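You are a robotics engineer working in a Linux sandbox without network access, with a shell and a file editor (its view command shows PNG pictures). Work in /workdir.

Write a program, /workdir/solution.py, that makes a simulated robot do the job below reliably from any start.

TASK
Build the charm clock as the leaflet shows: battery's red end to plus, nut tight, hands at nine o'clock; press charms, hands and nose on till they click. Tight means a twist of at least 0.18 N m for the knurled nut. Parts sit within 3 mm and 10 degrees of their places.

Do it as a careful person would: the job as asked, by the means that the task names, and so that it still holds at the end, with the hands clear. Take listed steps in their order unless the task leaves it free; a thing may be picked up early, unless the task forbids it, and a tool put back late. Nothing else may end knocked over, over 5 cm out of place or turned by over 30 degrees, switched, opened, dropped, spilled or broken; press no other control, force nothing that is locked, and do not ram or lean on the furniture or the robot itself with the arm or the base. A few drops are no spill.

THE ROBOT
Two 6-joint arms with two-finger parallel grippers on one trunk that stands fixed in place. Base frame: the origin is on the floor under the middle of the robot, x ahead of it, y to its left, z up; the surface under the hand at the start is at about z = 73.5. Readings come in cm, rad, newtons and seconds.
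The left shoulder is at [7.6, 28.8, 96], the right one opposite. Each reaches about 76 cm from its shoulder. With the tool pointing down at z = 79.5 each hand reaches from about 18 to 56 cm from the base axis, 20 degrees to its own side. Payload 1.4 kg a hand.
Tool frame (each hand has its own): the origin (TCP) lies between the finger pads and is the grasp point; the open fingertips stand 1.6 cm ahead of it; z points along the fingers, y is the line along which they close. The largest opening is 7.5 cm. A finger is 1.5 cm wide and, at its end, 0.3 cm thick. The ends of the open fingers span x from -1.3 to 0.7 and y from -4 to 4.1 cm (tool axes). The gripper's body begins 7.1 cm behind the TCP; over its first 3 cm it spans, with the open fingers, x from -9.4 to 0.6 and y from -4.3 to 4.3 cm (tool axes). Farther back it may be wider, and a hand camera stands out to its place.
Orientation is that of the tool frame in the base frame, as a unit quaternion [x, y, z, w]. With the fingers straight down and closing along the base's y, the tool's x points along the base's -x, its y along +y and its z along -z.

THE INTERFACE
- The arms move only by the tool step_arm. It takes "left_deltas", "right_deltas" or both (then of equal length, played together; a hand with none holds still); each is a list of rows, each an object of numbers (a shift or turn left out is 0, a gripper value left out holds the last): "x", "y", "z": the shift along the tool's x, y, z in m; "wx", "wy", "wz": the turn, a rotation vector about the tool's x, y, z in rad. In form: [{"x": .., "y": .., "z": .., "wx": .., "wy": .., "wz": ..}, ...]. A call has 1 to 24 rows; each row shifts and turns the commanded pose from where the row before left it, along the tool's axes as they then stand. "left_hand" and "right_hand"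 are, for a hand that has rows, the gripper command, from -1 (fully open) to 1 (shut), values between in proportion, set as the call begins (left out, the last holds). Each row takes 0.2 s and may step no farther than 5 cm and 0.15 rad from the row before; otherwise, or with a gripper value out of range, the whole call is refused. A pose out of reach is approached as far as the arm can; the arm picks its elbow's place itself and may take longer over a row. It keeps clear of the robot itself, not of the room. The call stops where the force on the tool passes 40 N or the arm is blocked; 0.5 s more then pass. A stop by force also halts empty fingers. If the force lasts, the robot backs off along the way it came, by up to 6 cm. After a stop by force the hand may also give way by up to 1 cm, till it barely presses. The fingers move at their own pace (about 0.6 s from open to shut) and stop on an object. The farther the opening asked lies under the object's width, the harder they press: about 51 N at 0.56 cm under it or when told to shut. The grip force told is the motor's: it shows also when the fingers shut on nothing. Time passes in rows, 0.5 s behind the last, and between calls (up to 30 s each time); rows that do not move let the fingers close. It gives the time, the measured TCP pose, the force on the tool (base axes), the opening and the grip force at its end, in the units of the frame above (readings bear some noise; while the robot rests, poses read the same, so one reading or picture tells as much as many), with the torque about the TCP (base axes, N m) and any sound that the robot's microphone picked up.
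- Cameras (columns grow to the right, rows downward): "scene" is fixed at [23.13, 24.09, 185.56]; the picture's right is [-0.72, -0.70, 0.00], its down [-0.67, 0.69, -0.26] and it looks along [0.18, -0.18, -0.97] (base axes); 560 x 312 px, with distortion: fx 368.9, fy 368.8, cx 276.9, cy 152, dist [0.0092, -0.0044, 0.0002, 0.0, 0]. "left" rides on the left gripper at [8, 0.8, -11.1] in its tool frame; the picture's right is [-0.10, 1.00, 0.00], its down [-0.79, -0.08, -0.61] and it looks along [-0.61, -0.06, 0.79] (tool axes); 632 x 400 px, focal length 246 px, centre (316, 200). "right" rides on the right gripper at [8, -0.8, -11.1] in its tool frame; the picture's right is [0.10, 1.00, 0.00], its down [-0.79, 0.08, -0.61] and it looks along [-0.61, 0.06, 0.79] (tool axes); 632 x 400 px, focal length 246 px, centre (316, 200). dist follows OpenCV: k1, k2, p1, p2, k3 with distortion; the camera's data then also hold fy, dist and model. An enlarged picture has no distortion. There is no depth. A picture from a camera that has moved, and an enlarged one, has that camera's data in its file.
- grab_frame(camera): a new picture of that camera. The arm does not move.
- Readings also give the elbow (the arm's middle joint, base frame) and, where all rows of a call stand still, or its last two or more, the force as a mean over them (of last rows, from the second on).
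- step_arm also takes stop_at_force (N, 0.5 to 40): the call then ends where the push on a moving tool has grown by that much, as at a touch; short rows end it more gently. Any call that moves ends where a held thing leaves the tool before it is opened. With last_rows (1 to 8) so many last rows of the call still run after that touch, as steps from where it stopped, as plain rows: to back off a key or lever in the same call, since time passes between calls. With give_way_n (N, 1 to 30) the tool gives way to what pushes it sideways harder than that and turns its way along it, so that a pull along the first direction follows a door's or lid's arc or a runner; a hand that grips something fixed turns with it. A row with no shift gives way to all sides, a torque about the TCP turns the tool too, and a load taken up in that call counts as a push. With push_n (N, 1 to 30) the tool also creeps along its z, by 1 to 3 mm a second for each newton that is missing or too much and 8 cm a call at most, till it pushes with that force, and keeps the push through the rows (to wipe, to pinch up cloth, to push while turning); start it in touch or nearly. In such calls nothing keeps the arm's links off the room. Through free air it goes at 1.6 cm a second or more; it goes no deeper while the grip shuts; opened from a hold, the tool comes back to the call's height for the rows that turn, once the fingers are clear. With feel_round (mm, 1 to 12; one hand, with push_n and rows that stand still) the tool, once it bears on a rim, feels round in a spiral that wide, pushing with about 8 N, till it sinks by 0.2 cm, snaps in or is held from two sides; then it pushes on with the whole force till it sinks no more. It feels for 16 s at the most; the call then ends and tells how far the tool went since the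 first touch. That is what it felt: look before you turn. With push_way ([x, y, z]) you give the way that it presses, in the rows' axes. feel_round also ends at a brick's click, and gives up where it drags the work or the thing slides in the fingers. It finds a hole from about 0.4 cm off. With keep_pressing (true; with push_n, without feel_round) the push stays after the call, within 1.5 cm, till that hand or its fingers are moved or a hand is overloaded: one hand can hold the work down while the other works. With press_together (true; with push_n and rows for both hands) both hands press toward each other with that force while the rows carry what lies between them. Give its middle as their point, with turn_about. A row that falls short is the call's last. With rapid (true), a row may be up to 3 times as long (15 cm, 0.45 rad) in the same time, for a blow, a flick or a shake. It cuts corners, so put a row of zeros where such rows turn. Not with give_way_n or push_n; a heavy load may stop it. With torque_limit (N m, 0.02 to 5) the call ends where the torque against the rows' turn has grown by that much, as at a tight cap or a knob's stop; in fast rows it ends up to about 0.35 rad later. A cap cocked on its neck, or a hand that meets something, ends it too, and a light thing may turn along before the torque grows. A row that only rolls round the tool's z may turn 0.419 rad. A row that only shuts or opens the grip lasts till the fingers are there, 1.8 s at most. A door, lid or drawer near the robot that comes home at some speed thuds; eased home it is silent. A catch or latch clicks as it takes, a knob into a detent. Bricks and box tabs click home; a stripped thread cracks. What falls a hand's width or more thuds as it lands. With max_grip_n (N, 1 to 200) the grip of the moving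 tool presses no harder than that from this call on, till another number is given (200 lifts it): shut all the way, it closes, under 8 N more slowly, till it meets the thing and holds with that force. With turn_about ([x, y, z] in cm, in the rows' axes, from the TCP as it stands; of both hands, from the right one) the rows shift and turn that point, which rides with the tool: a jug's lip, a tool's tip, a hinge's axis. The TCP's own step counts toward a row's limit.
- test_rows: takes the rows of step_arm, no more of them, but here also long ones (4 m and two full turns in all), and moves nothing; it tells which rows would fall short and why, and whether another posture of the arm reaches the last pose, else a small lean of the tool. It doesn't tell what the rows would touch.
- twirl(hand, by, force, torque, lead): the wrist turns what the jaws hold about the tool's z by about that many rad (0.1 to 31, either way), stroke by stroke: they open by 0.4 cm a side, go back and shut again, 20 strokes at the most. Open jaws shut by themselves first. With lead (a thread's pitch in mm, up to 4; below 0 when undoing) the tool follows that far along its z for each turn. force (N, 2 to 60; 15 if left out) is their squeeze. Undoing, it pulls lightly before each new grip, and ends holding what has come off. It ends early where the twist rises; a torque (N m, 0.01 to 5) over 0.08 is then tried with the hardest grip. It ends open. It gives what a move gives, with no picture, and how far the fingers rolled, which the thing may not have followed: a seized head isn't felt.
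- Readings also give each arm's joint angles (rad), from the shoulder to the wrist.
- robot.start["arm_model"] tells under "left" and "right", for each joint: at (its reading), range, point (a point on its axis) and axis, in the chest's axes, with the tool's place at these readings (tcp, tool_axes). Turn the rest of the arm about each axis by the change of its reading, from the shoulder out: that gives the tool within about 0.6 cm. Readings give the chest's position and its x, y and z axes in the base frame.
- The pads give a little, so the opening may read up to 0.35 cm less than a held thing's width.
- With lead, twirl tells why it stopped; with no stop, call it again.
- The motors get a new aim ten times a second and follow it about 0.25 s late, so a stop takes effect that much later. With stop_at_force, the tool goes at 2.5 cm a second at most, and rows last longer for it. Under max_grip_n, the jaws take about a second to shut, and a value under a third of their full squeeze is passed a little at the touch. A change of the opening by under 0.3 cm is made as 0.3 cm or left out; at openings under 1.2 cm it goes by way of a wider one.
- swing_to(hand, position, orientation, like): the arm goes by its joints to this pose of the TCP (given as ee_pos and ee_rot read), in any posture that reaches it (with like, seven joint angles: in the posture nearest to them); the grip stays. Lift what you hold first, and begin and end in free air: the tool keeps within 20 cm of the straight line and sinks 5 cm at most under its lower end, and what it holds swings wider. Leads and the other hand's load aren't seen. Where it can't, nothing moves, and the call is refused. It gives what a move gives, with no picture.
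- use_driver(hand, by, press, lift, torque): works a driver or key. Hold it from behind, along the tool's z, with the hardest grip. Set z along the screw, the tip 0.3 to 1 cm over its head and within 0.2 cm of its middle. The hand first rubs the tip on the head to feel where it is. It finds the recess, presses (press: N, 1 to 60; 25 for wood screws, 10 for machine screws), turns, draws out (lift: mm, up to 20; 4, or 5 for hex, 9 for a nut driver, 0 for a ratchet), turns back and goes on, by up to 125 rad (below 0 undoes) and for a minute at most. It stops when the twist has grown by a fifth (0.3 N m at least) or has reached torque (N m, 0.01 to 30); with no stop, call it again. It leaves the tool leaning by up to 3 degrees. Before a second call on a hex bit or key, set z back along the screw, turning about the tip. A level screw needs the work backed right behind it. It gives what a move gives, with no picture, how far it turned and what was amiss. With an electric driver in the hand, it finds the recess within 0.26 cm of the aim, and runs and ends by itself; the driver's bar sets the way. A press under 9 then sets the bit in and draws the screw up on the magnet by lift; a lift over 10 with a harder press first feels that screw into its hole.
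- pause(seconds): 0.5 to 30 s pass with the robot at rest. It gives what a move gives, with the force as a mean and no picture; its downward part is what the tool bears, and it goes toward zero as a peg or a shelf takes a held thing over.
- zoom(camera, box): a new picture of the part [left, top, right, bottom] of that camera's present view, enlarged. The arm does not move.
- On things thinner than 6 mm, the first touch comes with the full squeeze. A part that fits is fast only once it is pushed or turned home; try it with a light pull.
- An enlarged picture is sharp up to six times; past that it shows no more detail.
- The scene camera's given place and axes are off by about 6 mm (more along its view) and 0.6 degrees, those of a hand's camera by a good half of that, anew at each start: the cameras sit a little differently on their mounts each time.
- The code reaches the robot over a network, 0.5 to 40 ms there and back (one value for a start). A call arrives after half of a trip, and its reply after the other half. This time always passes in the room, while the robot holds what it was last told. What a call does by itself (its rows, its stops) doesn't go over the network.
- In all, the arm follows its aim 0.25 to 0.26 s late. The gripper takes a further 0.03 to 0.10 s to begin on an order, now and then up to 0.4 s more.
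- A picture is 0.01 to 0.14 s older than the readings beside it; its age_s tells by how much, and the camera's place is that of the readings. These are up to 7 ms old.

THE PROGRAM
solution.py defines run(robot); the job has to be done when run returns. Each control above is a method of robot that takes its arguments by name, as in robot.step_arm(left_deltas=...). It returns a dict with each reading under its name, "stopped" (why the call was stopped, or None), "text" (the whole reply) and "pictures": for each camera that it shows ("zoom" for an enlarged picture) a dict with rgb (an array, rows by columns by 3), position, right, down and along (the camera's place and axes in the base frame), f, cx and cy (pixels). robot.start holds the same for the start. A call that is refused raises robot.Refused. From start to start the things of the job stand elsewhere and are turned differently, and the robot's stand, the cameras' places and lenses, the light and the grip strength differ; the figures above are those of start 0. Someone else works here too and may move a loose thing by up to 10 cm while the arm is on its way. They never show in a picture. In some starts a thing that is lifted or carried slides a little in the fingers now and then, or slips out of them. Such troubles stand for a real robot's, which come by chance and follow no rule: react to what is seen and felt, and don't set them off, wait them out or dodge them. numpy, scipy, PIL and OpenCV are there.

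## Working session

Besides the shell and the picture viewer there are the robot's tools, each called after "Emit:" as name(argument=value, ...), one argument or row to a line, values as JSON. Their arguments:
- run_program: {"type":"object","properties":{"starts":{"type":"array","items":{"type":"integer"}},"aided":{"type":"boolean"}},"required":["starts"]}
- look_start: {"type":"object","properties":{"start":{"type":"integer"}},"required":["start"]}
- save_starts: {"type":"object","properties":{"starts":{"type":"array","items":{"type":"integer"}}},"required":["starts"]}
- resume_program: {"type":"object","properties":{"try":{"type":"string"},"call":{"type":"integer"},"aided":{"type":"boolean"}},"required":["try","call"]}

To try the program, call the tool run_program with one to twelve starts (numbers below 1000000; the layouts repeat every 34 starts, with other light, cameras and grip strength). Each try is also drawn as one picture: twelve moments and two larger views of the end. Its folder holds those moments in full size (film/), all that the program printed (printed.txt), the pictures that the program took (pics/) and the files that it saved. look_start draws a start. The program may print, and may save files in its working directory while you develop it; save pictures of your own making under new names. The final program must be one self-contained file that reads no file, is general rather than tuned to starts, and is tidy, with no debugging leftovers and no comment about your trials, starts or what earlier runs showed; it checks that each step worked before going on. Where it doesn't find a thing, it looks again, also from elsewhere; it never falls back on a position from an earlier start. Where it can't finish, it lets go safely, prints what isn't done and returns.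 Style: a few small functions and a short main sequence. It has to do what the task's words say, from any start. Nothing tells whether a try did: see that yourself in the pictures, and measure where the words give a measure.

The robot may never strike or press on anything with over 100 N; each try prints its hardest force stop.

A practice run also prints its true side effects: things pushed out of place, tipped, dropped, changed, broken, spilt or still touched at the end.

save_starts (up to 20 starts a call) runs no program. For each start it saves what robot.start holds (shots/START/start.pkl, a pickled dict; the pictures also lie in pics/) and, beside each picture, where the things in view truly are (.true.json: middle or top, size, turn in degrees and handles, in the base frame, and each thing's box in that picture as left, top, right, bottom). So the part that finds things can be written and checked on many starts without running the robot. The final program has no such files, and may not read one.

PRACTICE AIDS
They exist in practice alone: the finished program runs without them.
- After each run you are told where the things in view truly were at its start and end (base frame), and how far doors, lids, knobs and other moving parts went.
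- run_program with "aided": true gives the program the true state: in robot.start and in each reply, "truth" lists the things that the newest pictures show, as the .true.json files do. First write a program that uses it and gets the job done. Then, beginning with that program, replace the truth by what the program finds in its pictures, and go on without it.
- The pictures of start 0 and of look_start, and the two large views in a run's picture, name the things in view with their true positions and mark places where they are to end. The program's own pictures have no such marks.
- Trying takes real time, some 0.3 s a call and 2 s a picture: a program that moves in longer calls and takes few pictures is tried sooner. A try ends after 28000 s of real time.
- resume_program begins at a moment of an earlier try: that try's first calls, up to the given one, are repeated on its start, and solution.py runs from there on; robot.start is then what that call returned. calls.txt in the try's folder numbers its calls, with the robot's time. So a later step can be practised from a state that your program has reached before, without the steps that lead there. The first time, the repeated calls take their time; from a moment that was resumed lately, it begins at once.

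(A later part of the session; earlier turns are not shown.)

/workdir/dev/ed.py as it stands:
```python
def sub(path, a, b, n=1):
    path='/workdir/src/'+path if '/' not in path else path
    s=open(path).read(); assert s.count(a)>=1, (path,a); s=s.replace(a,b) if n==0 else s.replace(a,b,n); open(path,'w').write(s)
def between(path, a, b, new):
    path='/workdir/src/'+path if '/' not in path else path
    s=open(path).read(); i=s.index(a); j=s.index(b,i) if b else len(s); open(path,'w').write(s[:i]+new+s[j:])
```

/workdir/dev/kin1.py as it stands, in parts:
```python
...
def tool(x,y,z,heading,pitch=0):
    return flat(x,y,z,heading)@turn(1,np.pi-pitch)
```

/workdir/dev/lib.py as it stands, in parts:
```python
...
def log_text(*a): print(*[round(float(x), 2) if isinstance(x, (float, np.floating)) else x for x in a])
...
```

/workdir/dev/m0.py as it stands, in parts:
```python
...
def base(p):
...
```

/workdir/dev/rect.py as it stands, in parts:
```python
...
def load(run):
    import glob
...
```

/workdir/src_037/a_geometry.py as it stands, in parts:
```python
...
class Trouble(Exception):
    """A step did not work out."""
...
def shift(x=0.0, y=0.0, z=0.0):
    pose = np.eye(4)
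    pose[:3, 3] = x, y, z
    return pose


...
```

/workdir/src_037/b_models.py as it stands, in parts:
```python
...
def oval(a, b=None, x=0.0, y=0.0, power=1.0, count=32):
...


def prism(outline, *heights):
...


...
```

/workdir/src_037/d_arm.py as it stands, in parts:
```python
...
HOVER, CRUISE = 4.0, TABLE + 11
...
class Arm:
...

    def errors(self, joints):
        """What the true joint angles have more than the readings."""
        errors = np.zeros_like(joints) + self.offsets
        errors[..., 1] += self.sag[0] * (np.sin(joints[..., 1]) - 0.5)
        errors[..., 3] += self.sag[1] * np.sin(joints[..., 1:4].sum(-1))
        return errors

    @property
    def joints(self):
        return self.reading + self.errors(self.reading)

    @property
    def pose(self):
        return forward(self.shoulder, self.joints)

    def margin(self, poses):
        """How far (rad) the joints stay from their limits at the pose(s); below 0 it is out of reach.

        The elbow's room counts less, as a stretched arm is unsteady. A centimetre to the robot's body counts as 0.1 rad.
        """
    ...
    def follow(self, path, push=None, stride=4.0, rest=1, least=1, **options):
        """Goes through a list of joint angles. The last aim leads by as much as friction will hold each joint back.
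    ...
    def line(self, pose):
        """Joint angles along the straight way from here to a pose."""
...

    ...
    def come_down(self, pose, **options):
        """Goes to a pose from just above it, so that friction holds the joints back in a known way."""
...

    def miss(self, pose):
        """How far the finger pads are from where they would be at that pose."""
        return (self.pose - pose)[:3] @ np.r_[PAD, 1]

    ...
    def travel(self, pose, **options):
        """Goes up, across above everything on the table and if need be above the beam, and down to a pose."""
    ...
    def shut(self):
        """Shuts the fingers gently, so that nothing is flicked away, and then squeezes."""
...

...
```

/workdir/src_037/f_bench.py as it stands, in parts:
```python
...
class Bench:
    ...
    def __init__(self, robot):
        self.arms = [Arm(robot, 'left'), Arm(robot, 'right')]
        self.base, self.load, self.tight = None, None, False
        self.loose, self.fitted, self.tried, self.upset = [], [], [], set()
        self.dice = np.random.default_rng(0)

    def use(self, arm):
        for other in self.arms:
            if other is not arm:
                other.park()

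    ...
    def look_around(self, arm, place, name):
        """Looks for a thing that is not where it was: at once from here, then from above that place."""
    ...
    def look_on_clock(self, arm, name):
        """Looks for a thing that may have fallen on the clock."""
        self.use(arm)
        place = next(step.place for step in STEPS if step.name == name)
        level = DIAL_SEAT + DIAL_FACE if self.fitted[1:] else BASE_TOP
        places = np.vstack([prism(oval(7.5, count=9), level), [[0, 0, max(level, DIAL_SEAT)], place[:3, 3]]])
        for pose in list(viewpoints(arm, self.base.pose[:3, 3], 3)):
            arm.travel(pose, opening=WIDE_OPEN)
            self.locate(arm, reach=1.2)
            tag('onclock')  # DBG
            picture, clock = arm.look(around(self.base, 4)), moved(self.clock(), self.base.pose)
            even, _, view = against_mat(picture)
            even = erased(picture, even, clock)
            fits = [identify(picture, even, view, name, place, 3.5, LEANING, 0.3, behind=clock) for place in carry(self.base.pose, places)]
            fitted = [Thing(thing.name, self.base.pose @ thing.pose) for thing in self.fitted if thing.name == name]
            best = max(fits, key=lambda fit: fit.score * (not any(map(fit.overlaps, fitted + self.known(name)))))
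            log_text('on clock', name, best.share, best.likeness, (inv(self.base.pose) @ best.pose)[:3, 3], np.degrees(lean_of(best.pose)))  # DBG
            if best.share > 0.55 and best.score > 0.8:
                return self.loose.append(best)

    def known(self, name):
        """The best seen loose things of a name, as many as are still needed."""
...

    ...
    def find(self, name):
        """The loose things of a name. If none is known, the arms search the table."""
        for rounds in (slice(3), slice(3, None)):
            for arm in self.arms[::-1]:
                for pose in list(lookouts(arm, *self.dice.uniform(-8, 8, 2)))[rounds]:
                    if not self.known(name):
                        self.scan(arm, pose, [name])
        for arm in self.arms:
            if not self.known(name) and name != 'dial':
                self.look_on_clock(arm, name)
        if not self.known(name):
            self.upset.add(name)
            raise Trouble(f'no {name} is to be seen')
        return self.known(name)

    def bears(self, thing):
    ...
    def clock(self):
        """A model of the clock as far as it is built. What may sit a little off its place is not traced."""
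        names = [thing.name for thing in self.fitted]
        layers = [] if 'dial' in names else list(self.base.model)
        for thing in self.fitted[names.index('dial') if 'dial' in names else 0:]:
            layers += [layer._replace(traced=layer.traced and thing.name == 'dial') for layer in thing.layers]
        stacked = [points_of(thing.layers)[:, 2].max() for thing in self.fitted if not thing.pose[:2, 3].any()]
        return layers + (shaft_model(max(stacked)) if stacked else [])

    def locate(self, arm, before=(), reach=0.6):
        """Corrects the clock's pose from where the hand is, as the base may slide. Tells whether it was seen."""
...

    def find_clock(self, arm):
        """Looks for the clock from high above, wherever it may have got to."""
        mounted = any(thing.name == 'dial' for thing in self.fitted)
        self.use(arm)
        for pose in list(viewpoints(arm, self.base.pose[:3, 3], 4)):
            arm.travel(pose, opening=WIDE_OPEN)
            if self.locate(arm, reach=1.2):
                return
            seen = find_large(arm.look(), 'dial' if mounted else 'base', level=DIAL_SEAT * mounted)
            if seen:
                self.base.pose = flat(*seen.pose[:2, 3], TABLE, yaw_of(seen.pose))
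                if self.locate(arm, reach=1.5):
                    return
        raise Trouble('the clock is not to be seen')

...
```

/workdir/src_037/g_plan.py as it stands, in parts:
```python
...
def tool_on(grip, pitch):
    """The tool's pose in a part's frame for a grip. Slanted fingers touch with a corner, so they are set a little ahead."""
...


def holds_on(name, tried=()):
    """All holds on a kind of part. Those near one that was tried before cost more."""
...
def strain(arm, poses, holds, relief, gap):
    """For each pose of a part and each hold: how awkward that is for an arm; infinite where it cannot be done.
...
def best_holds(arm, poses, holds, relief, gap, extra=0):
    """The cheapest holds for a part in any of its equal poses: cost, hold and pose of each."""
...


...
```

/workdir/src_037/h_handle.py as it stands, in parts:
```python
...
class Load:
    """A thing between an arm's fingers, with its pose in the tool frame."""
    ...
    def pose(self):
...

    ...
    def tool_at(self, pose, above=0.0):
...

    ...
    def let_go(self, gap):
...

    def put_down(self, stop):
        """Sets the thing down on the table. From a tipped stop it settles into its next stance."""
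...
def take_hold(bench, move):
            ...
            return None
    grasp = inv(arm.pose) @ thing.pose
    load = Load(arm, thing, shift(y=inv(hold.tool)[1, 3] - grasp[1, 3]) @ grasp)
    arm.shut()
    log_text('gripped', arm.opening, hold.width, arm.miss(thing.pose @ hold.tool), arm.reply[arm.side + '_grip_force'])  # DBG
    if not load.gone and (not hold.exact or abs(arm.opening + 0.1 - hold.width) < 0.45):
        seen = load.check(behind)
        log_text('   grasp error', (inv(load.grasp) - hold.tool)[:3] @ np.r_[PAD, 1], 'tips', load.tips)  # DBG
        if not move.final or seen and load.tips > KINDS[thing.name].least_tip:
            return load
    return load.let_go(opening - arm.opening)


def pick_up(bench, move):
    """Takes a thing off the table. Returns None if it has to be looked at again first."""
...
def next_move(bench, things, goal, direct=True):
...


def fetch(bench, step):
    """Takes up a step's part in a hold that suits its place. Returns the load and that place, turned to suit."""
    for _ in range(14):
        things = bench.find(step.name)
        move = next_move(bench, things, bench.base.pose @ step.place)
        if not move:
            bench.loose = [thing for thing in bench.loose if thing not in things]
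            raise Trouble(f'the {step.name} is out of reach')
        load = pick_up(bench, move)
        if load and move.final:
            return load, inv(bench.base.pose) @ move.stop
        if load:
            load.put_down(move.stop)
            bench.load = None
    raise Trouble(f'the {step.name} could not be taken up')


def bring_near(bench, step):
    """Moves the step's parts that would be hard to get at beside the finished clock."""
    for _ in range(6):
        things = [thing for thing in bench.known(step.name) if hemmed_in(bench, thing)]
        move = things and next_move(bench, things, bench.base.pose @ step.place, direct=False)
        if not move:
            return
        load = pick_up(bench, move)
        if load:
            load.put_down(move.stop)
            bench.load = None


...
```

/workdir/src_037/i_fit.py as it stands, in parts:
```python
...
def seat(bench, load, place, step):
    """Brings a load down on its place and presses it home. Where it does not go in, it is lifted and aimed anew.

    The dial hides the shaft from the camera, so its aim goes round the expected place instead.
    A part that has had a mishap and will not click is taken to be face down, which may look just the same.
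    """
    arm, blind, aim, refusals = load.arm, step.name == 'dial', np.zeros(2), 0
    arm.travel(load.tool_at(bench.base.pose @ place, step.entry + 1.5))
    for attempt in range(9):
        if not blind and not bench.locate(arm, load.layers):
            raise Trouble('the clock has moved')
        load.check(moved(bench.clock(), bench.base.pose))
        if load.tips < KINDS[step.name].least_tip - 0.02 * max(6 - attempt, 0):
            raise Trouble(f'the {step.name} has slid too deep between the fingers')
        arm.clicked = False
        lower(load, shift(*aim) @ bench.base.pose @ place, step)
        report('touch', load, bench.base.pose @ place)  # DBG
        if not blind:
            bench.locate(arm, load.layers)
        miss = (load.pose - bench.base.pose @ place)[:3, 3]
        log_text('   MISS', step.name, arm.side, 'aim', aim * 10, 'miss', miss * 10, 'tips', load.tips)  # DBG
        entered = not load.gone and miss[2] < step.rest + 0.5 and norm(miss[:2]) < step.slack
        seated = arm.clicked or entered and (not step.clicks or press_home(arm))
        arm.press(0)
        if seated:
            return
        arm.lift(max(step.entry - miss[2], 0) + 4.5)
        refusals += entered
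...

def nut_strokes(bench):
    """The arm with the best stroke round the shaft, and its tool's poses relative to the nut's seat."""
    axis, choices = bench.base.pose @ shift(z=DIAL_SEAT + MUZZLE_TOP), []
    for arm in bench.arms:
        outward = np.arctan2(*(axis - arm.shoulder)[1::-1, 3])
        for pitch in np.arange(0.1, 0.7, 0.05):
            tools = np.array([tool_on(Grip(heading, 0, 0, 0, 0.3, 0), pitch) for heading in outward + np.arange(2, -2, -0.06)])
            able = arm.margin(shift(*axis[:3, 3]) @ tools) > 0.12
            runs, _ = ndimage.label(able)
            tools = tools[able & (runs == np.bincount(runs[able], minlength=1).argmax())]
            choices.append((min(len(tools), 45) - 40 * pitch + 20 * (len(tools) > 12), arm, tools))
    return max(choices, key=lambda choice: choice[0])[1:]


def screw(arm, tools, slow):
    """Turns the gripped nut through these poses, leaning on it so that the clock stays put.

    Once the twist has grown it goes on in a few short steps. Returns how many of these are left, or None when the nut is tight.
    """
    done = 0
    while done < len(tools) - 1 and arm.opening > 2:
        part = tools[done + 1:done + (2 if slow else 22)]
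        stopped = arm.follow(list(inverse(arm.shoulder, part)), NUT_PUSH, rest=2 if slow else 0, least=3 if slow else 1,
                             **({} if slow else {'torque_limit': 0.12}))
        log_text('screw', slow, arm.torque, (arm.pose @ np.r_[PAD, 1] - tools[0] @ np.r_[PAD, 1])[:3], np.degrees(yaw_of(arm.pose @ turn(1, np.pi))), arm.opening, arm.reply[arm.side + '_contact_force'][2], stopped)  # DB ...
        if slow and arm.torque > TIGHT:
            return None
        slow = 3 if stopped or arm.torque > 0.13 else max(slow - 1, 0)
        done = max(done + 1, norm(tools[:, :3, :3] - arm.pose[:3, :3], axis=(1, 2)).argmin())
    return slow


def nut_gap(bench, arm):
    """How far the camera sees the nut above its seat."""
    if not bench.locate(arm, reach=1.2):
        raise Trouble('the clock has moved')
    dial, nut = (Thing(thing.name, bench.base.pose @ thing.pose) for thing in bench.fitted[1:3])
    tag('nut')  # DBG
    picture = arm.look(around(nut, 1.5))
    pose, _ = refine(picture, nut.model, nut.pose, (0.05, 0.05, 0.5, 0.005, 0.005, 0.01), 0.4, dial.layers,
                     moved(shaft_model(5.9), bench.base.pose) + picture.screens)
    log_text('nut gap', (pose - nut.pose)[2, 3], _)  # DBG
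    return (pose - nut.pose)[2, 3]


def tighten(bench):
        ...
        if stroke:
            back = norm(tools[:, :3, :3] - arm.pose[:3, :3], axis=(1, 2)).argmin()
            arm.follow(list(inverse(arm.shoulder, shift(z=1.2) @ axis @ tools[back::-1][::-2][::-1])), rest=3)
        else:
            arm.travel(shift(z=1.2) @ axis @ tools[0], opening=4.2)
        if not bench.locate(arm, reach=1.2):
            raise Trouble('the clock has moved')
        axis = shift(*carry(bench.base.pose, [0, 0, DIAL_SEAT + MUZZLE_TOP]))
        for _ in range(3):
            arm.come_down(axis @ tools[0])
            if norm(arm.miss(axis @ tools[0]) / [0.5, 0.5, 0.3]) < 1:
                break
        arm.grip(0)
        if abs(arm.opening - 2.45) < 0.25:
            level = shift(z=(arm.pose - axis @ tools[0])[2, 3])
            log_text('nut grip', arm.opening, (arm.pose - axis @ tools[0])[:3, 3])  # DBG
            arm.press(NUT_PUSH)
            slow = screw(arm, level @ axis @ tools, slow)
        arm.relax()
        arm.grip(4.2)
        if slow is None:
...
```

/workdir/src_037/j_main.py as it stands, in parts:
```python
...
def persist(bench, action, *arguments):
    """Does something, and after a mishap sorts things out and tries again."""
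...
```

```bash
cd /workdir; cat dev/dbg.py dev/mk.sh dev/final.sh dev/x13.py dev/lib.py dev/ed.py dev/sum.sh dev/show2.py
```

```text
import pickle, sys, time, traceback
TAG = ['']
CALLS = [0]
def tag(t): TAG[0] = t
class Counted:
    def __init__(self, robot): self._r = robot; self.start = robot.start; self.Refused = robot.Refused; self.last = robot.start
    def __getattr__(self, name):
        f = getattr(self._r, name)
        def call(**kw):
            CALLS[0] += 1
            self.last = f(**kw)
            return self.last
        return call
def log(kind, arm, **kw):
    e = dict(kind=kind, call=CALLS[0], tag=TAG[0], side=arm.side, reading=arm.reading, offsets=arm.offsets, pose=arm.pose, lens=arm.lens, opening=arm.opening, truth=arm.robot.last.get('truth'), **kw)
    if kind == 'pic':
        d = dict(kw['data']); d['rgb'] = cv2.imencode('.png', d['rgb'][..., ::-1])[1]; e['data'] = d
    else:
        e['reply'] = {k: v for k, v in arm.reply.items() if k != 'pictures'}
        extra = [l for l in arm.reply['text'].split('\n') if not l.startswith(('time', 'left_', 'right_', 'chest', 'stops so far', 'heard')) and 'joints allow' not in l]
        if any(l.strip() for l in extra): log_text('   >>', ' | '.join(l for l in extra if l.strip())[:400])
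    with open('log.pkl', 'ab') as f: pickle.dump(e, f)
np.set_printoptions(precision=2, suppress=True, linewidth=170)
def log_text(*a):
    with open('text.txt', 'a') as f: print(f'[{CALLS[0]}]', *[round(float(x), 2) if isinstance(x, (float, np.floating)) else x for x in a], file=f)
def report(label, load, goal):
    arm = load.arm; log_text('  ', label, (untwist(inv(goal) @ load.pose) * [10, 10, 10, 57.3, 57.3, 57.3]).round(1), 'F', arm.reply[arm.side + '_contact_force'], arm.reply.get('heard') or '')
def freeze(x):
    if isinstance(x, Thing): return ('Thing', x.name, x.pose, x.share, x.likeness)
    if isinstance(x, list): return [freeze(y) for y in x]
    return x
def thaw(x):
    if isinstance(x, tuple) and len(x) == 5 and isinstance(x[0], str) and x[0] == 'Thing': return Thing(*x[1:])
    if isinstance(x, list): return [thaw(y) for y in x]
    return x
def snap(bench, label, **extra):
    arms = [{k: ({a: b for a, b in v.items() if a != 'pictures'} if k == 'reply' else v) for k, v in arm.__dict__.items() if k != 'robot'} for arm in bench.arms]
    state = dict(call=CALLS[0], arms=arms, bench={k: freeze(v) for k, v in bench.__dict__.items() if k not in ('arms', 'tried', 'dice')}, extra={k: freeze(v) for k, v in extra.items()})
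    pickle.dump(state, open(f'state_{CALLS[0]}.pkl', 'wb')); log_text('SNAP', label)
def restore(robot, state):
    CALLS[0] = state['call']
    bench = Bench.__new__(Bench); bench.load = None; bench.tried = []; bench.dice = np.random.default_rng(0); bench.tight = False; bench.upset = set(); bench.__dict__.update({k: thaw(v) for k, v in state['bench'].items()}); bench.arms = []
    for d in state['arms']:
        arm = Arm.__new__(Arm); arm.load = np.zeros(6); arm.clicked = False; arm.torque = 0; arm.__dict__.update(d); arm.robot = robot; bench.arms.append(arm)
    for t in bench.fitted:
        if t.pose[2, 3] > 50: t.pose = [s.place for s in STEPS if s.name == t.name][0]
    return bench, {k: thaw(v) for k, v in state['extra'].items()}
def run(robot):
    robot = Counted(robot)
    try:
        if 'STATE' in globals():
            import base64
            bench, extra = restore(robot, pickle.loads(base64.b64decode(STATE)))
        else:
            bench, extra = Bench(robot), None
        main(bench, extra)
    except Exception:
        log_text(traceback.format_exc()); print(traceback.format_exc().strip().split("\n")[-1][:150])
#!/bin/bash
# mk.sh script [run call]
cd /workdir; cat src/[a-y]_*.py dev/dbg.py "$1" > solution.py
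if [ -n "$2" ]; then echo "STATE='$(base64 -w0 runs/$2/state_$3.pkl)'" >> solution.py; fi
python -m py_compile solution.py
#!/bin/bash
cd /workdir; cat src/[a-y]_*.py | grep -v '# DBG$' > solution.py; python -m py_compile solution.py; python -m pyflakes solution.py 2>/dev/null; wc -l solution.py


def resume(bench):
    for step in STEPS[len(bench.fitted):]:
        log_text('STEP', len(bench.fitted), step.name)
        persist(bench, fit, step)
        if step.name == 'nut':
            persist(bench, tighten)
        snap(bench, step.name)
    log_text('DONE'); print('DONE')


def main(bench,extra):
    try:
        build(bench)
    finally:
        withdraw(bench)
import glob,pickle,json,sys,time
src=''.join(open(f).read() for f in sorted(glob.glob('/workdir/src/[a-y]_*.py')))
exec(compile(src,'src','exec'))
from mont import montage
np.set_printoptions(precision=2,suppress=True,linewidth=170)
def mkpic(d,cam=None,fingers=()): return Picture(d['rgb'],d['f'],(d['cx'],d['cy']),camera_pose(d) if cam is None else cam,fingers)
def overlay(pic,things,im=None,extra=()):
    im=pic.rgb.copy() if im is None else im
    for t in things:
        L=t.layers if isinstance(t,Thing) else t
        P=outline_samples(pic,L,range(len(L)))[0]
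        for u in pic.project(P).astype(int): im[u[1],u[0]]=(0,0,255)
        if isinstance(t,Thing):
            u=pic.project(t.pose[:3,3]).astype(int); cv2.putText(im,f'{t.name} {t.share:.2f}',(int(u[0])-20,int(u[1])-12),0,0.35,(255,255,0))
    return im
SMALL=SMALL_PARTS
def loadlog(run):
    f=open(sorted(glob.glob(f'/workdir/runs/{run}*/log.pkl'),key=len)[0],'rb'); L=[]
    while True:
        try: e=pickle.load(f)
        except EOFError: return L
        e['i']=len(L); L.append(e)
def rgbof(e): return np.ascontiguousarray(cv2.imdecode(e['data']['rgb'],1)[...,::-1])
def poseof(e,offsets=None): return e['pose'] if 'pose' in e else forward(SHOULDERS[e['side']],e['reading']+(e['offsets'] if offsets is None else offsets))
def picof(e,offsets=None,lens=None):
    d=e['data']; P=poseof(e,offsets)
    return Picture(rgbof(e),d['f'],(d['cx'],d['cy']),P@(e['lens'] if lens is None else lens),moved(finger_model(e['opening']),P))
def pics(L,t=''): return [e for e in L if e['kind']=='pic' and e['tag'].startswith(t)]
def log(*a,**k): pass
def tag(t): pass
def log_text(*a): print(*[round(float(x), 2) if isinstance(x, (float, np.floating)) else x for x in a])
import re
NAMES={'bear face dial':'dial','clock battery':'battery','knurled nut':'nut','pink heart charm':'heart','gold star charm':'star','hour hand':'hour hand','minute hand':'minute hand'}
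def truth_things(lst):
    out=[]
    for t in lst:
        n=NAMES.get(t['name'],t['name'].replace(' charm',''))
        if 'nose' in n: n='nose'
        if n not in KINDS: continue
        yaw=np.radians(t['yaw']+(90 if n=='hour hand' else 0)); P=points_of(KINDS[n].model); mid=(P.min(0)+P.max(0))/2
        out.append(Thing(n,flat(*t['centre'][:2],t['foot_top_z'][0],yaw)@shift(-mid[0],-mid[1],0),1))
    return out
def truth_of(k):
    T={}
    for f in glob.glob(f'/workdir/shots/{k%34}/pics/*.true.json'):
        for t in json.load(open(f))['things']: T[(t['name'],tuple(t['centre']))]=t
    return truth_things(T.values())
def fake(run,call):
    S=pickle.load(open(f'/workdir/runs/{run}/state_{call}.pkl','rb'))
    th=lambda x: Thing(*x[1:]) if isinstance(x,tuple) else [th(y) for y in x] if isinstance(x,list) else x
    b=Bench.__new__(Bench); b.tried=[]; b.dice=np.random.default_rng(0); b.tight=False; b.upset=set(); b.__dict__.update({k:th(v) for k,v in S['bench'].items()}); b.arms=[]
    for d in S['arms']:
        a=Arm.__new__(Arm); a.__dict__.update(d); b.arms.append(a)
    return b
def sub(path, a, b, n=1):
    path='/workdir/src/'+path if '/' not in path else path
    s=open(path).read(); assert s.count(a)>=1, (path,a); s=s.replace(a,b) if n==0 else s.replace(a,b,n); open(path,'w').write(s)
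def between(path, a, b, new):
    path='/workdir/src/'+path if '/' not in path else path
    s=open(path).read(); i=s.index(a); j=s.index(b,i) if b else len(s); open(path,'w').write(s[:i]+new+s[j:])
#!/bin/bash
# sum.sh runprefix
cd /workdir/runs
for r in $(ls -d $1_start* | sort -V); do echo -n "== $r: "; grep -E "TROUBLE|STEP|>>|DONE|Error" $r/text.txt | grep -v -E "torque grew|shut on nothing" | sed -E 's/stopped in row [0-9]+ \((l|r)[a-z]+ hand\)://; s/; the commanded.*//; s/\(the readings.*//; s/ +/ /g' | grep -v "met something" | awk '/STEP/{printf "%s%s ",$1,substr($4,1,3); next}{printf "{%s} ",substr($0,1,60)}'; echo; done
from lib import *
# show2.py run cols scale call,call,...
run,cols,scale=sys.argv[1],int(sys.argv[2]),float(sys.argv[3]); calls=list(map(int,sys.argv[4].split(',')))
P={e['call']:e for e in pics(loadlog(run))}; ims=[]
for c in calls:
    if c not in P: print('no',c); continue
    e=P[c]; im=cv2.resize(rgbof(e),(int(632*scale),int(400*scale)),interpolation=cv2.INTER_AREA); cv2.putText(im,f"{c} {e['tag']}",(3,12),0,0.45,(255,255,0)); ims.append(im)
while len(ims)%cols: ims.append(ims[0]*0)
cv2.imwrite('/tmp/a.png',np.vstack([np.hstack(ims[i:i+cols]) for i in range(0,len(ims),cols)])[...,::-1])
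```

```bash
cd /workdir; cat > /tmp/lf.py <<'EOF'
import glob, json, numpy as np
for k in range(20):
    T={}
    for f in glob.glob(f'/workdir/shots/{k}/pics/*.true.json'):
        for t in json.load(open(f))['things']: T.setdefault(t['name'],t)
    b=[t for n,t in T.items() if 'base' in n]; l=[t for n,t in T.items() if 'leaf' in n]
    print(k, b and b[0]['centre'][:2], l and (np.round(np.subtract(l[0]['centre'][:2], b[0]['centre'][:2] if b else 0),1), l[0].get('size'), l[0].get('yaw')), [n for n in T if not any(w in n for w in ('charm','hand','base','leaf','dial','nut','nose','battery'))])
EOF
python /tmp/lf.py | head -30; cat dev/r15.py dev/r13.py dev/r11.py; ls /tmp/tiles.pkl
```

```text
0 [] [] []
1 [] [] []
2 [] [] []
3 [] [] []
4 [] [] []
5 [] [] []
6 [] [] []
7 [] [] []
8 [] [] []
9 [] [] []
10 [] [] []
11 [] [] []
12 [] [] []
13 [] [] []
14 [] [] []
15 [] [] []
16 [] [] []
17 [] [] []
18 [] [] []
19 [] [] []
exec(open('/workdir/dev/lib.py').read())
cv2.setNumThreads(1)
if len(sys.argv)>2: exec(open(sys.argv[2]).read())
from multiprocessing import Pool
D=pickle.load(open('/tmp/tiles.pkl','rb'))
def one(i):
    run,e,T=D[i]; T=[Thing(*t) for t in T]; pic=picof(e); found=spot(pic,SMALL_PARTS); view=against_mat(pic)[2]; rows=[]
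    for t in T:
        if t.name in SMALL_PARTS:
            u=pic.project(points_of(t.layers))
            f=[o for o in found if o.name==t.name and norm((o.middle-t.middle)[:2])<1.5]
            if f or ((u>6).all() and (u<pic.size-6).all() and ndimage.map_coordinates(view.astype(float),u.T[::-1],order=0).mean()>0.98):
                rows.append((run,e['call'],t.name,tuple(t.middle[:2].round()),'hit' if f else 'miss',f[0].share if f else 0,f[0].likeness if f else 0,abs(wrap(yaw_of(f[0].pose)-yaw_of(t.pose),2*np.pi/KINDS[t.name].symmetry)) if f else 0))
    for o in found:
        if not any(o.name==t.name and norm((o.middle-t.middle)[:2])<1.5 for t in T): rows.append((run,e['call'],o.name,tuple(o.middle[:2].round()),'false',o.share,o.likeness,0))
    return rows
with Pool(2) as p: R=sum(p.map(one,range(len(D)),4),[])
pickle.dump(R,open(f'/tmp/det_{sys.argv[1]}.pkl','wb'))
for n in SMALL_PARTS:
    r=[x for x in R if x[2]==n]; h=[x for x in r if x[4]=='hit']
    print(f'{n:12} hit {len(h):4} miss {sum(x[4]=="miss" for x in r):3} false {sum(x[4]=="false" for x in r):3} badyaw {sum(x[7]>0.25 for x in h)} share {np.percentile([x[5] for x in h],[5,50]).round(2)} like {np.percentile([x[6] for x in h],[5,50]).round(2)}',
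      'never',{(x[0],x[3]) for x in r if x[4]=='miss'}-{(x[0],x[3]) for x in h} or '')
exec(open('/workdir/dev/lib.py').read())
name=sys.argv[1]; ims=[]; last=None
for run,e,T in pickle.load(open(f'/tmp/{name}.pkl','rb')):
    pic=picof(e); even,mat,view=against_mat(pic)
    t=identify(pic,even,view,name,np.r_[T.middle[:2],TABLE],1.2,LYING,0.2)
    lab=pic.paint(moved([t.model[0]._replace(pieces=[p[p[:,2]>p[:,2].max()-0.01] for p in t.model[0].pieces])]+t.model[1:],t.pose))[0]
    top=cv2.erode((lab==0).astype(np.uint8),np.ones((3,3),np.uint8))>0
    u=pic.project(T.middle); x,y=u.astype(int)
    if top.any(): print(run,e['call'],round(t.share,2),round(t.likeness,2),'raw',np.median(pic.rgb[top],0),'even',np.median(even[top],0).round(),'mat',(np.median(pic.smooth[top]/even[top],0)*MAT).round())
    else: print(run,e['call'],'none')
    ims.append(np.pad(pic.rgb,((45,45),(45,45),(0,0)))[y:y+90,x:x+90])
ims+=[ims[0]*0]*(-len(ims)%15)
cv2.imwrite('/tmp/a.png',np.vstack([np.hstack(ims[i:i+15]) for i in range(0,len(ims),15)])[...,::-1])
exec(open('/workdir/dev/lib.py').read())
run=sys.argv[1]; P=np.array([float(x) for x in sys.argv[2].split(',')]); name=sys.argv[3]; lo,hi=map(int,sys.argv[4].split(','))
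L=loadlog(run); ims=[]
for e in pics(L):
    if e['tag'] in('tile','around','onclock') and lo<=e['call']<=hi:
        pic=picof(e); u=pic.project(P)
        if (u>15).all() and (u<pic.size-15).all():
            even,mat,view=against_mat(pic)
            bl=[(p,a,np.mean(unlike(t,KINDS[name].model[0].colour)<0.3)) for p,a,t in blobs(pic,even,mat,view) if norm(p[:2]-P[:2])<3]
            t=identify(pic,even,view,name,np.r_[P[:2],TABLE],0.8,LYING,0.2)
            print(e['call'],e['tag'],u,bl,round(t.share,2),round(t.likeness,2),in_view(pic,view,t), pic.rgb[int(u[1]),int(u[0])], even[int(u[1]),int(u[0])])
            x,y=u.astype(int); pad=lambda im:np.pad(im,((60,60),(60,60),(0,0)))[y:y+120,x:x+120]
            ims.append(np.vstack([pad(pic.rgb),pad(np.clip(even,0,255).astype(np.uint8)),pad(np.dstack([mat*255]*3).astype(np.uint8))]))
im=np.hstack(ims[:8]); cv2.imwrite('/tmp/a.png',cv2.resize(im,None,fx=1.5,fy=1.5)[...,::-1])
/tmp/tiles.pkl
```

View /workdir/start0/pics/000_scene.png

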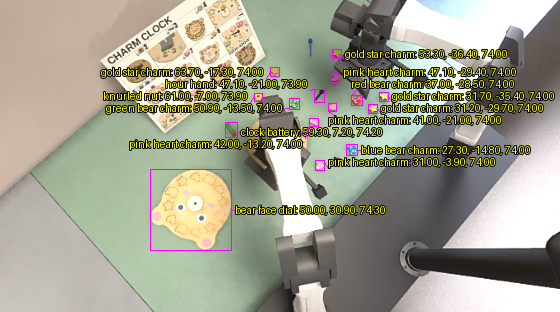

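```bash
cd /workdir/dev; cat > /tmp/e1.py <<'EOF'
import sys; sys.path.insert(0,'/workdir/dev')
from ed import *
# A
between('i_fit.py', "def nut_strokes(bench):", "def screw(", '''def nut_strokes(bench):
    """The arm with the best stroke round the shaft, and its tool's poses relative to the nut's seat."""
    axis, choices = bench.base.pose @ shift(z=DIAL_SEAT + MUZZLE_TOP), []
    for arm in bench.arms:
        outward = np.arctan2(*(axis - arm.shoulder)[1::-1, 3])
        for pitch in np.arange(0.1, 0.7, 0.05):
            tools = np.array([tool_on(Grip(heading, 0, 0, 0, 0.3, 0), pitch) for heading in outward + np.arange(2, -2, -0.06)])
            margins = arm.margin(shift(*axis[:3, 3]) @ tools)
            for least in (0.2, 0.1):
                runs, count = ndimage.label(margins > least)
                if count:
                    stroke = tools[runs == np.bincount(runs[runs > 0]).argmax()]
                    choices.append((min(len(stroke), 45) - 40 * pitch + 500 * least * (len(stroke) > 12), arm, stroke))
    if not choices:
        raise Trouble('the nut is out of reach')
    return max(choices, key=lambda choice: choice[0])[1:]


''')
# C
sub('h_handle.py', "        if not move.final or seen and load.tips > KINDS[thing.name].least_tip:\n            return load\n",
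'''        reaches = arm.margin(load.tool_at(move.stop)) > min(arm.margin(move.stop @ hold.tool) - 0.03, 0.12)
        if not move.final or seen and reaches and load.tips > KINDS[thing.name].least_tip:
            return load
''')
# D
sub('d_arm.py', '''    def miss(self, pose):''', '''    def come_round(self, pose):
        """Comes down to a pose, and once or twice more if the fingers end up too far from it."""
        for _ in range(3):
            self.come_down(pose)
            if norm(self.miss(pose) / [0.5, 0.5, 0.3]) < 1:
                break

    def miss(self, pose):''')
sub('i_fit.py', '''        for _ in range(3):
            arm.come_down(axis @ tools[0])
            if norm(arm.miss(axis @ tools[0]) / [0.5, 0.5, 0.3]) < 1:
                break
''', '''        arm.come_round(axis @ tools[0])
''')
sub('f_bench.py', "        self.dice = np.random.default_rng(0)\n", "        self.slid, self.dice = np.zeros(3), np.random.default_rng(0)\n")
sub('f_bench.py', '''        if not self.known(name):
            self.upset.add(name)
            raise Trouble(f'no {name} is to be seen')
        return self.known(name)
''', '''        return self.known(name)
''')
sub('f_bench.py', '''    def use(self, arm):''', '''    @property
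    def dial_on(self):
        return any(thing.name == 'dial' for thing in self.fitted)

    def use(self, arm):''')
sub('f_bench.py', "DIAL_SEAT + DIAL_FACE if self.fitted[1:] else BASE_TOP", "DIAL_SEAT + DIAL_FACE if self.dial_on else BASE_TOP")
sub('f_bench.py', '''        mounted = any(thing.name == 'dial' for thing in self.fitted)
''', '')
sub('f_bench.py', "'dial' if mounted else 'base', level=DIAL_SEAT * mounted)", "'dial' if self.dial_on else 'base', level=DIAL_SEAT * self.dial_on)")
sub('f_bench.py', '''        names = [thing.name for thing in self.fitted]
        layers = [] if 'dial' in names else list(self.base.model)
        for thing in self.fitted[names.index('dial') if 'dial' in names else 0:]:
''', '''        layers, things = ([], self.fitted[1:]) if self.dial_on else (list(self.base.model), self.fitted)
        for thing in things:
''')
between('h_handle.py', "def fetch(bench, step):", "def bring_near(", '''def slide_clock(bench, way):
    """Takes the clock by the dial's muzzle and slides it over the mat. Returns the arm that did it."""
    seat, relief = shift(z=DIAL_SEAT), bench.relief(None)
    holds, start = [hold._replace(width=hold.width + 0.8) for hold in holds_on('dial', bench.tried)], bench.base.pose @ seat
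    choices = [(cost + strain(arm, shift(*way, ) @ start + shift(z=HOVER) - np.eye(4), [hold], relief, 0).item(), arm, hold)
               for arm in bench.arms for cost, hold, _ in best_holds(arm, [start], holds, relief, 0.4)]
    cost, arm, hold = min(choices, key=lambda choice: choice[0], default=(np.inf, None, None))
    return arm


def fetch(bench, step):
    """Takes up a step's part in a hold that suits its place. Returns the load and that place, turned to suit."""
    for _ in range(14):
        things = bench.find(step.name)
        move = things and next_move(bench, things, bench.base.pose @ step.place)
        if not move:
            bench.loose = [thing for thing in bench.loose if thing not in things]
            if step.name in bench.upset and bench.dial_on:
                uncover(bench, step.name, things)
            bench.upset.add(step.name)
            raise Trouble(f'no {step.name} is to be seen within reach')
        load = pick_up(bench, move)
        if load and move.final:
            return load, inv(bench.base.pose) @ move.stop
        if load:
            load.put_down(move.stop)
            bench.load = None
    raise Trouble(f'the {step.name} could not be taken up')


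''')
EOF
python /tmp/e1.py; grep -n "def slide_clock" -A10 ../src/h_handle.py | head -20
```

```text
129:def slide_clock(bench, way):
130-    """Takes the clock by the dial's muzzle and slides it over the mat. Returns the arm that did it."""
131-    seat, relief = shift(z=DIAL_SEAT), bench.relief(None)
132-    holds, start = [hold._replace(width=hold.width + 0.8) for hold in holds_on('dial', bench.tried)], bench.base.pose @ seat
133-    choices = [(cost + strain(arm, shift(*way, ) @ start + shift(z=HOVER) - np.eye(4), [hold], relief, 0).item(), arm, hold)
134-               for arm in bench.arms for cost, hold, _ in best_holds(arm, [start], holds, relief, 0.4)]
135-    cost, arm, hold = min(choices, key=lambda choice: choice[0], default=(np.inf, None, None))
136-    return arm
137-
138-
139-def fetch(bench, step):
```

```bash
cd /workdir/dev; cat > /tmp/e2.py <<'EOF'
import sys; sys.path.insert(0,'/workdir/dev')
from ed import *
between('h_handle.py', "def slide_clock(bench, way):", "def fetch(", '''def slide_clock(bench, way):
    """Takes the clock by the dial's muzzle and slides it over the mat. Returns the arm that did it."""
    seat, relief = shift(z=DIAL_SEAT), bench.relief(None)
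    start, holds = bench.base.pose @ seat, [hold._replace(width=hold.width + 0.8) for hold in holds_on('dial')]
    choices = [(cost - 20 * min(arm.margin(shift(*way) @ start @ hold.tool), 0.25), arm, hold)
               for arm in bench.arms for cost, hold, _ in best_holds(arm, [start], holds, relief, 0.4)]
    if not choices:
        raise Trouble('the clock is out of reach')
    _, arm, hold = min(choices, key=lambda choice: choice[0])
    bench.use(arm)
    arm.travel(shift(z=HOVER) @ start @ hold.tool, opening=hold.width + 0.8)
    bench.keep_track(arm)
    arm.come_round(bench.base.pose @ seat @ hold.tool)
    arm.shut()
    load = Load(arm, bench.base, inv(arm.pose) @ bench.base.pose)
    log_text('slide', way, arm.side, arm.opening, np.degrees(np.arcsin(-hold.tool[2, 0])))  # DBG
    if abs(arm.opening - 4.5) < 0.4:
        arm.follow(arm.line(shift(*way) @ arm.pose), stride=1)
    bench.slid, bench.base.pose = bench.slid + (load.pose - bench.base.pose)[:3, 3] * [1, 1, 0], load.pose
    log_text('slid', bench.slid, arm.reply[arm.side + '_contact_force'])  # DBG
    load.let_go(1.6)
    bench.keep_track(arm)
    return arm


def uncover(bench, name, things):
    """Slides the clock away from a thing that it hems in, or else from under one of the dial's ears, and looks there."""
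    home = bench.base.pose[:3, 3] - bench.slid
    hidden = things[0].pose[:3, 3] if things else home + [8, np.copysign(8, bench.slid[1]), 0]
    if norm(hidden - home) < 18:
        goal = max(home + prism(oval(9, count=12), 0)[3:10],
                   key=lambda goal: norm(goal - hidden) - sum(norm(thing.middle - goal) < 10 + thing.radius for thing in bench.loose))
        bench.look_around(slide_clock(bench, goal - bench.base.pose[:3, 3]), hidden, name)


def slide_back(bench):
    """Brings the clock back to where it stood before it was slid aside."""
    if norm(bench.slid) > 2:
        slide_clock(bench, -bench.slid)
    if norm(bench.slid) > 2:
        raise Trouble('the clock does not slide back')


''')
sub('f_bench.py', '''    def find_clock(self, arm):''', '''    def keep_track(self, arm, before=(), reach=1.2):
        if not self.locate(arm, before, reach):
            raise Trouble('the clock has moved')

    def find_clock(self, arm):''')
sub('i_fit.py', '''        if not blind and not bench.locate(arm, load.layers):
            raise Trouble('the clock has moved')
''', '''        if not blind:
            bench.keep_track(arm, load.layers, 0.6)
''')
sub('i_fit.py', '''    if not bench.locate(arm, reach=1.2):
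        raise Trouble('the clock has moved')
    dial''', '''    bench.keep_track(arm)
    dial''')
sub('i_fit.py', '''        if not bench.locate(arm, reach=1.2):
            raise Trouble('the clock has moved')
''', '''        bench.keep_track(arm)
''')
sub('j_main.py', '''            persist(bench, tighten)
''', '''            persist(bench, tighten)
        persist(bench, slide_back)
''')
sub('/workdir/dev/x13.py', '''            persist(bench, tighten)
''', '''            persist(bench, tighten)
        persist(bench, slide_back)
''')
sub('/workdir/dev/dbg.py', "bench.upset = set();", "bench.upset = set(); bench.slid = np.zeros(3);")
sub('/workdir/dev/lib.py', "b.upset=set();", "b.upset=set(); b.slid=np.zeros(3);")
EOF
python /tmp/e2.py; cd ..; grep -E "STEP|TROUBLE|SNAP" runs/037_start39/text.txt | tail -22; ls runs/037_start39/state_*; dev/mk.sh dev/x13.py 037_start39 981
```

```text
[679] SNAP heart
[679] STEP 9 heart
[714] SNAP heart
[714] STEP 10 heart
[748] SNAP heart
[748] STEP 11 star
[848] TROUBLE the star does not go on
[891] SNAP star
[891] STEP 12 star
[903] TROUBLE the right arm met something
[948] SNAP star
[948] STEP 13 star
[981] SNAP star
[981] STEP 14 star
[1077] TROUBLE no star is to be seen
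[1178] TROUBLE no star is to be seen
[1279] TROUBLE no star is to be seen
[1380] TROUBLE no star is to be seen
[1481] TROUBLE no star is to be seen
[1582] TROUBLE no star is to be seen
[1683] TROUBLE no star is to be seen
[1784] TROUBLE no star is to be seen
runs/037_start39/state_129.pkl
runs/037_start39/state_178.pkl
runs/037_start39/state_215.pkl
runs/037_start39/state_427.pkl
runs/037_start39/state_476.pkl
runs/037_start39/state_514.pkl
runs/037_start39/state_558.pkl
runs/037_start39/state_585.pkl
runs/037_start39/state_631.pkl
runs/037_start39/state_679.pkl
runs/037_start39/state_714.pkl
runs/037_start39/state_748.pkl
runs/037_start39/state_81.pkl
runs/037_start39/state_891.pkl
runs/037_start39/state_948.pkl
runs/037_start39/state_981.pkl
```

```bash
cd /workdir/dev; time python r11.py 037_start42 30.5,-35.7,74.3 'yellow bear' 0,760 | cut -c1-230 | head -20
```

```text
76 tile [480.56 216.39] [(array([ 30.65, -35.51,  73.5 ]), np.float64(11.915968562503348), np.float64(0.567978184651344))] 0.41 0.11 True [173 208 221] [155.25 195.8  222.16]
77 tile [164.56 216.39] [(array([ 30.68, -35.47,  73.5 ]), np.float64(11.45125136465071), np.float64(0.554158215010142))] 0.46 0.08 True [197 230 237] [166.63 202.88 223.17]
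511 around [136.13  55.77] [(array([ 30.77, -35.71,  73.5 ]), np.float64(14.230180561311032), np.float64(0.6113060428849902))] 0.48 0.14 True [247 255 247] [228.1  258.11 268.08]
558 tile [500.83 209.31] [(array([ 30.69, -35.46,  73.5 ]), np.float64(10.028700214791169), np.float64(0.5422181652213601)), (array([ 30.66, -37.03,  73.5 ]), np.float64(0.5652018951494875), np.float64(0.5725806451612904))] 0.0 0.
559 tile [184.83 209.31] [(array([ 30.73, -35.61,  73.5 ]), np.float64(11.062521947467241), np.float64(0.5714285714285714))] 0.48 0.07 True [215 242 249] [171.74 203.8  224.2 ]
584 tile [324.06 104.56] [(array([ 30.57, -35.32,  73.5 ]), np.float64(12.131493644261367), np.float64(0.5512901195720579)), (array([ 30.36, -36.71,  73.5 ]), np.float64(0.19302100657073543), np.float64(0.4230769230769231)), (arra
597 tile [349.24 237.76] [(array([ 31.37, -35.5 ,  73.5 ]), np.float64(4.306431996923578), np.float64(0.7444196428571429)), (array([ 30.54, -36.83,  73.5 ]), np.float64(1.028331918446174), np.float64(0.5138888888888888)), (array([
598 tile [ 33.24 237.76] [(array([ 31.34, -35.92,  73.5 ]), np.float64(7.296566992924737), np.float64(0.8282694848084544))] 0.0 0.0 True [190 224 224] [168.57 203.25 208.78]
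613 tile [ 86.84 247.17] [(array([ 31.71, -34.99,  73.5 ]), np.float64(7.263397640016917), np.float64(0.827247191011236))] 0.0 0.0 True [224 227 186] [184.22 203.43 170.46]
658 tile [484.43 209.76] [(array([ 30.61, -35.35,  73.5 ]), np.float64(10.072527296412943), np.float64(0.519895059029296)), (array([ 30.66, -37.02,  73.5 ]), np.float64(0.6506645574354388), np.float64(0.5436241610738255))] 0.0 0.0
659 tile [168.43 209.76] [(array([ 30.68, -35.54,  73.5 ]), np.float64(11.93285755743154), np.float64(0.5736978204654599))] 0.5 0.11 True [174 212 219] [166.69 208.17 227.93]
697 tile [323.9  236.38] [(array([ 30.92, -35.71,  73.5 ]), np.float64(4.034938051653082), np.float64(0.5815850815850816)), (array([ 30.83, -35.59,  73.5 ]), np.float64(0.13137981412107702), np.float64(0.14285714285714285)), (arra
713 tile [ 17.98 281.75] [(array([ 31.49, -34.98,  73.5 ]), np.float64(7.6863975718548465), np.float64(0.9055967633175994)), (array([ 30.81, -36.07,  73.5 ]), np.float64(0.19752258256240782), np.float64(0.5263157894736842)), (arra
758 tile [446.97 210.93] [(array([ 30.68, -35.52,  73.5 ]), np.float64(12.118004721238828), np.float64(0.5665680473372781))] 0.44 0.12 True [243 255 255] [205.46 234.43 249.96]
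759 tile [130.97 210.93] [(array([ 30.71, -35.54,  73.5 ]), np.float64(12.226325209330312), np.float64(0.5719002201027146))] 0.47 0.13 True [239 255 248] [208.86 241.   249.18]
real	0m11.434s
user	0m10.658s
sys	0m0.877s
```

View /tmp/a.png

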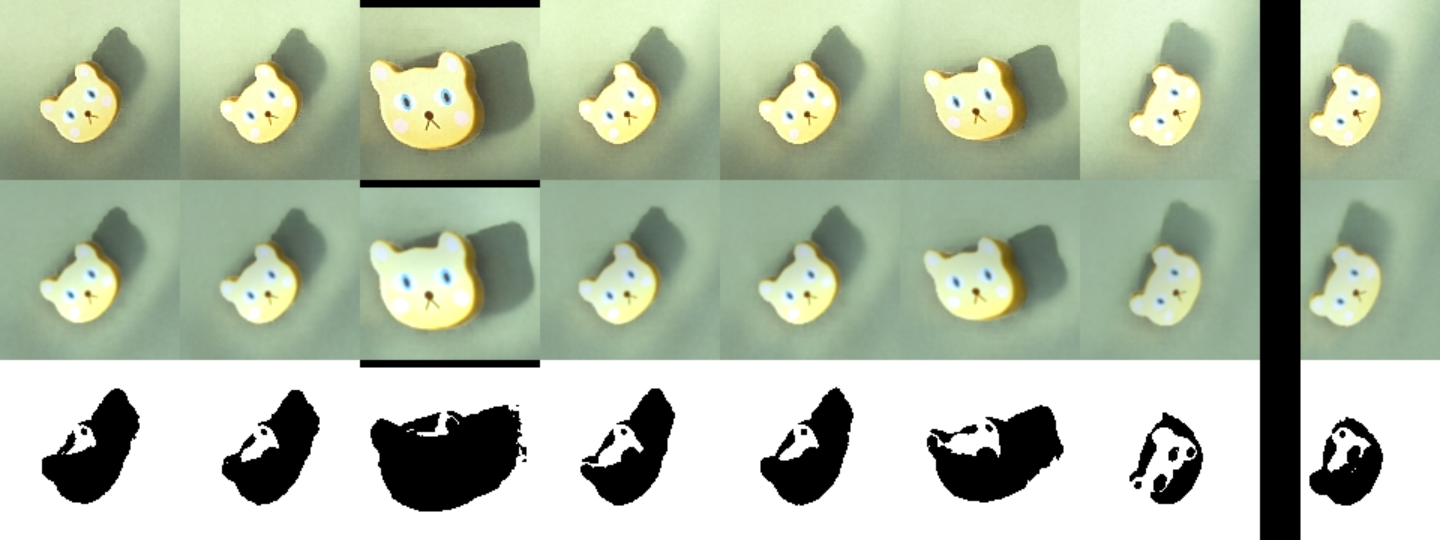

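```bash
cd /workdir/dev; ls /tmp/*.pkl; time python r13.py 'yellow bear' | sort -k3 -n | head -40
```

```text
/tmp/C.pkl
/tmp/F11.pkl
/tmp/F14.pkl
/tmp/F17.pkl
/tmp/F2.pkl
/tmp/F8.pkl
/tmp/H_B.pkl
/tmp/H_old.pkl
/tmp/R_A.pkl
/tmp/R_B.pkl
/tmp/R_base.pkl
/tmp/bm.pkl
/tmp/det_base.pkl
/tmp/hovers.pkl
/tmp/miss.pkl
/tmp/nose.pkl
/tmp/p_bear.pkl
/tmp/p_heart.pkl
/tmp/p_hour hand.pkl
/tmp/p_minute hand.pkl
/tmp/p_nose.pkl
/tmp/p_star.pkl
/tmp/res.pkl
/tmp/rows.pkl
/tmp/steps.pkl
/tmp/tiles.pkl
/tmp/track.pkl
/tmp/yellow bear.pkl
037_start38 79 0.0 0.0 raw [254. 253. 142.] even [170. 192. 119.] mat [222. 230. 180.]
037_start42 76 0.41 0.11 raw [245. 244. 176.] even [241. 258. 196.] mat [149. 162. 128.]
036_start13 78 0.42 0.14 raw [251. 233. 130.] even [209. 204. 114.] mat [178. 198. 171.]
037_start42 77 0.46 0.08 raw [255. 254. 191.] even [233. 250. 196.] mat [160. 173. 137.]
036_start1 77 0.57 0.11 raw [228. 215. 117.] even [196. 196. 107.] mat [173. 191. 167.]
036_start1 76 0.63 0.23 raw [214. 188.  69.] even [223. 204.  77.] mat [144. 161. 139.]
036_start15 37 0.63 0.32 raw [222. 200. 112.] even [234. 218. 120.] mat [142. 160. 139.]
036_start11 78 0.65 0.24 raw [236. 225. 154.] even [232. 222. 143.] mat [153. 178. 160.]
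036_start1 72 0.66 0.18 raw [246. 233. 132.] even [200. 202. 112.] mat [185. 203. 177.]
036_start11 79 0.66 0.24 raw [237. 226. 154.] even [232. 222. 144.] mat [153. 178. 160.]
036_start13 38 0.67 0.22 raw [243. 217. 104.] even [210. 200.  96.] mat [173. 189. 162.]
036_start1 73 0.7 0.19 raw [235. 222. 125.] even [200. 202. 112.] mat [176. 193. 168.]
037_start52 82 0.7 0.36 raw [248. 226. 160.] even [265. 253. 171.] mat [140. 156. 139.]
037_start39 79 0.71 0.38 raw [254. 219. 156.] even [292. 279. 206.] mat [129. 137. 114.]
037_start52 81 0.71 0.36 raw [249. 227. 160.] even [265. 253. 172.] mat [141. 157. 139.]
036_start10 80 0.72 0.13 raw [239. 222. 129.] even [192. 196. 115.] mat [186. 198. 168.]
036_start10 79 0.73 0.11 raw [255. 242. 140.] even [187. 195. 115.] mat [203. 216. 184.]
036_start13 81 0.73 0.25 raw [217. 200. 108.] even [211. 205. 109.] mat [153. 170. 148.]
036_start3 79 0.73 0.33 raw [240. 222. 150.] even [265. 257. 182.] mat [136. 151. 123.]
036_start13 80 0.76 0.25 raw [226. 209. 113.] even [211. 204. 110.] mat [160. 178. 155.]
037_start11 72 0.76 0.3 raw [226. 212. 131.] even [235. 221. 130.] mat [144. 168. 151.]
037_start11 73 0.77 0.3 raw [232. 217. 134.] even [235. 221. 130.] mat [148. 172. 155.]
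036_start13 39 0.78 0.32 raw [255. 233. 116.] even [209. 204. 101.] mat [182. 199. 172.]
037_start11 77 0.78 0.29 raw [231. 212. 103.] even [229. 210.  97.] mat [151. 177. 159.]
037_start11 76 0.81 0.29 raw [228. 209. 101.] even [229. 210.  97.] mat [149. 174. 157.]
037_start53 78 0.81 0.17 raw [255.  244.5 143. ] even [209. 222. 135.] mat [182. 193. 158.]
036_start17 78 0.82 0.46 raw [230. 190.  37.] even [272. 223.  45.] mat [126. 148. 126.]
037_start16 82 0.82 0.36 raw [255. 249. 140.] even [231. 226. 125.] mat [165. 192. 167.]
037_start53 77 0.82 0.3 raw [246. 218. 126.] even [229. 223. 135.] mat [160. 171. 140.]
036_start17 77 0.84 0.46 raw [229. 189.  36.] even [271. 223.  44.] mat [126. 148. 126.]
037_start16 83 0.84 0.36 raw [255. 249. 140.] even [230. 226. 125.] mat [165. 193. 168.]
036_start16 82 0.85 0.43 raw [255. 240. 104.] even [233. 220.  95.] mat [163. 191. 166.]
036_start7 37 0.85 0.3 raw [241. 216.  98.] even [218. 204.  93.] mat [166. 185. 158.]
037_start38 80 0.85 0.17 raw [255. 236. 125.] even [192. 202. 117.] mat [198. 204. 159.]
037_start46 77 0.85 0.44 raw [192. 145.  10.] even [279. 219.  18.] mat [103. 116. 103.]
037_start9 78 0.85 0.47 raw [229. 177.   4.] even [283. 222.   9.] mat [122. 141. 117.]
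037_start39 72 0.86 0.45 raw [214.5 159.   25. ] even [274. 224.  38.] mat [118. 125. 104.]
037_start46 78 0.86 0.44 raw [200. 151.  12.] even [278. 219.  20.] mat [107. 121. 108.]
037_start36 84 0.87 0.5 raw [216. 175.  51.] even [293. 234.  69.] mat [109. 130. 112.]
037_start36 85 0.87 0.5 raw [204. 165.  47.] even [295. 235.  69.] mat [102. 121. 105.]
real	0m26.201s
user	0m24.962s
sys	0m1.660s
```

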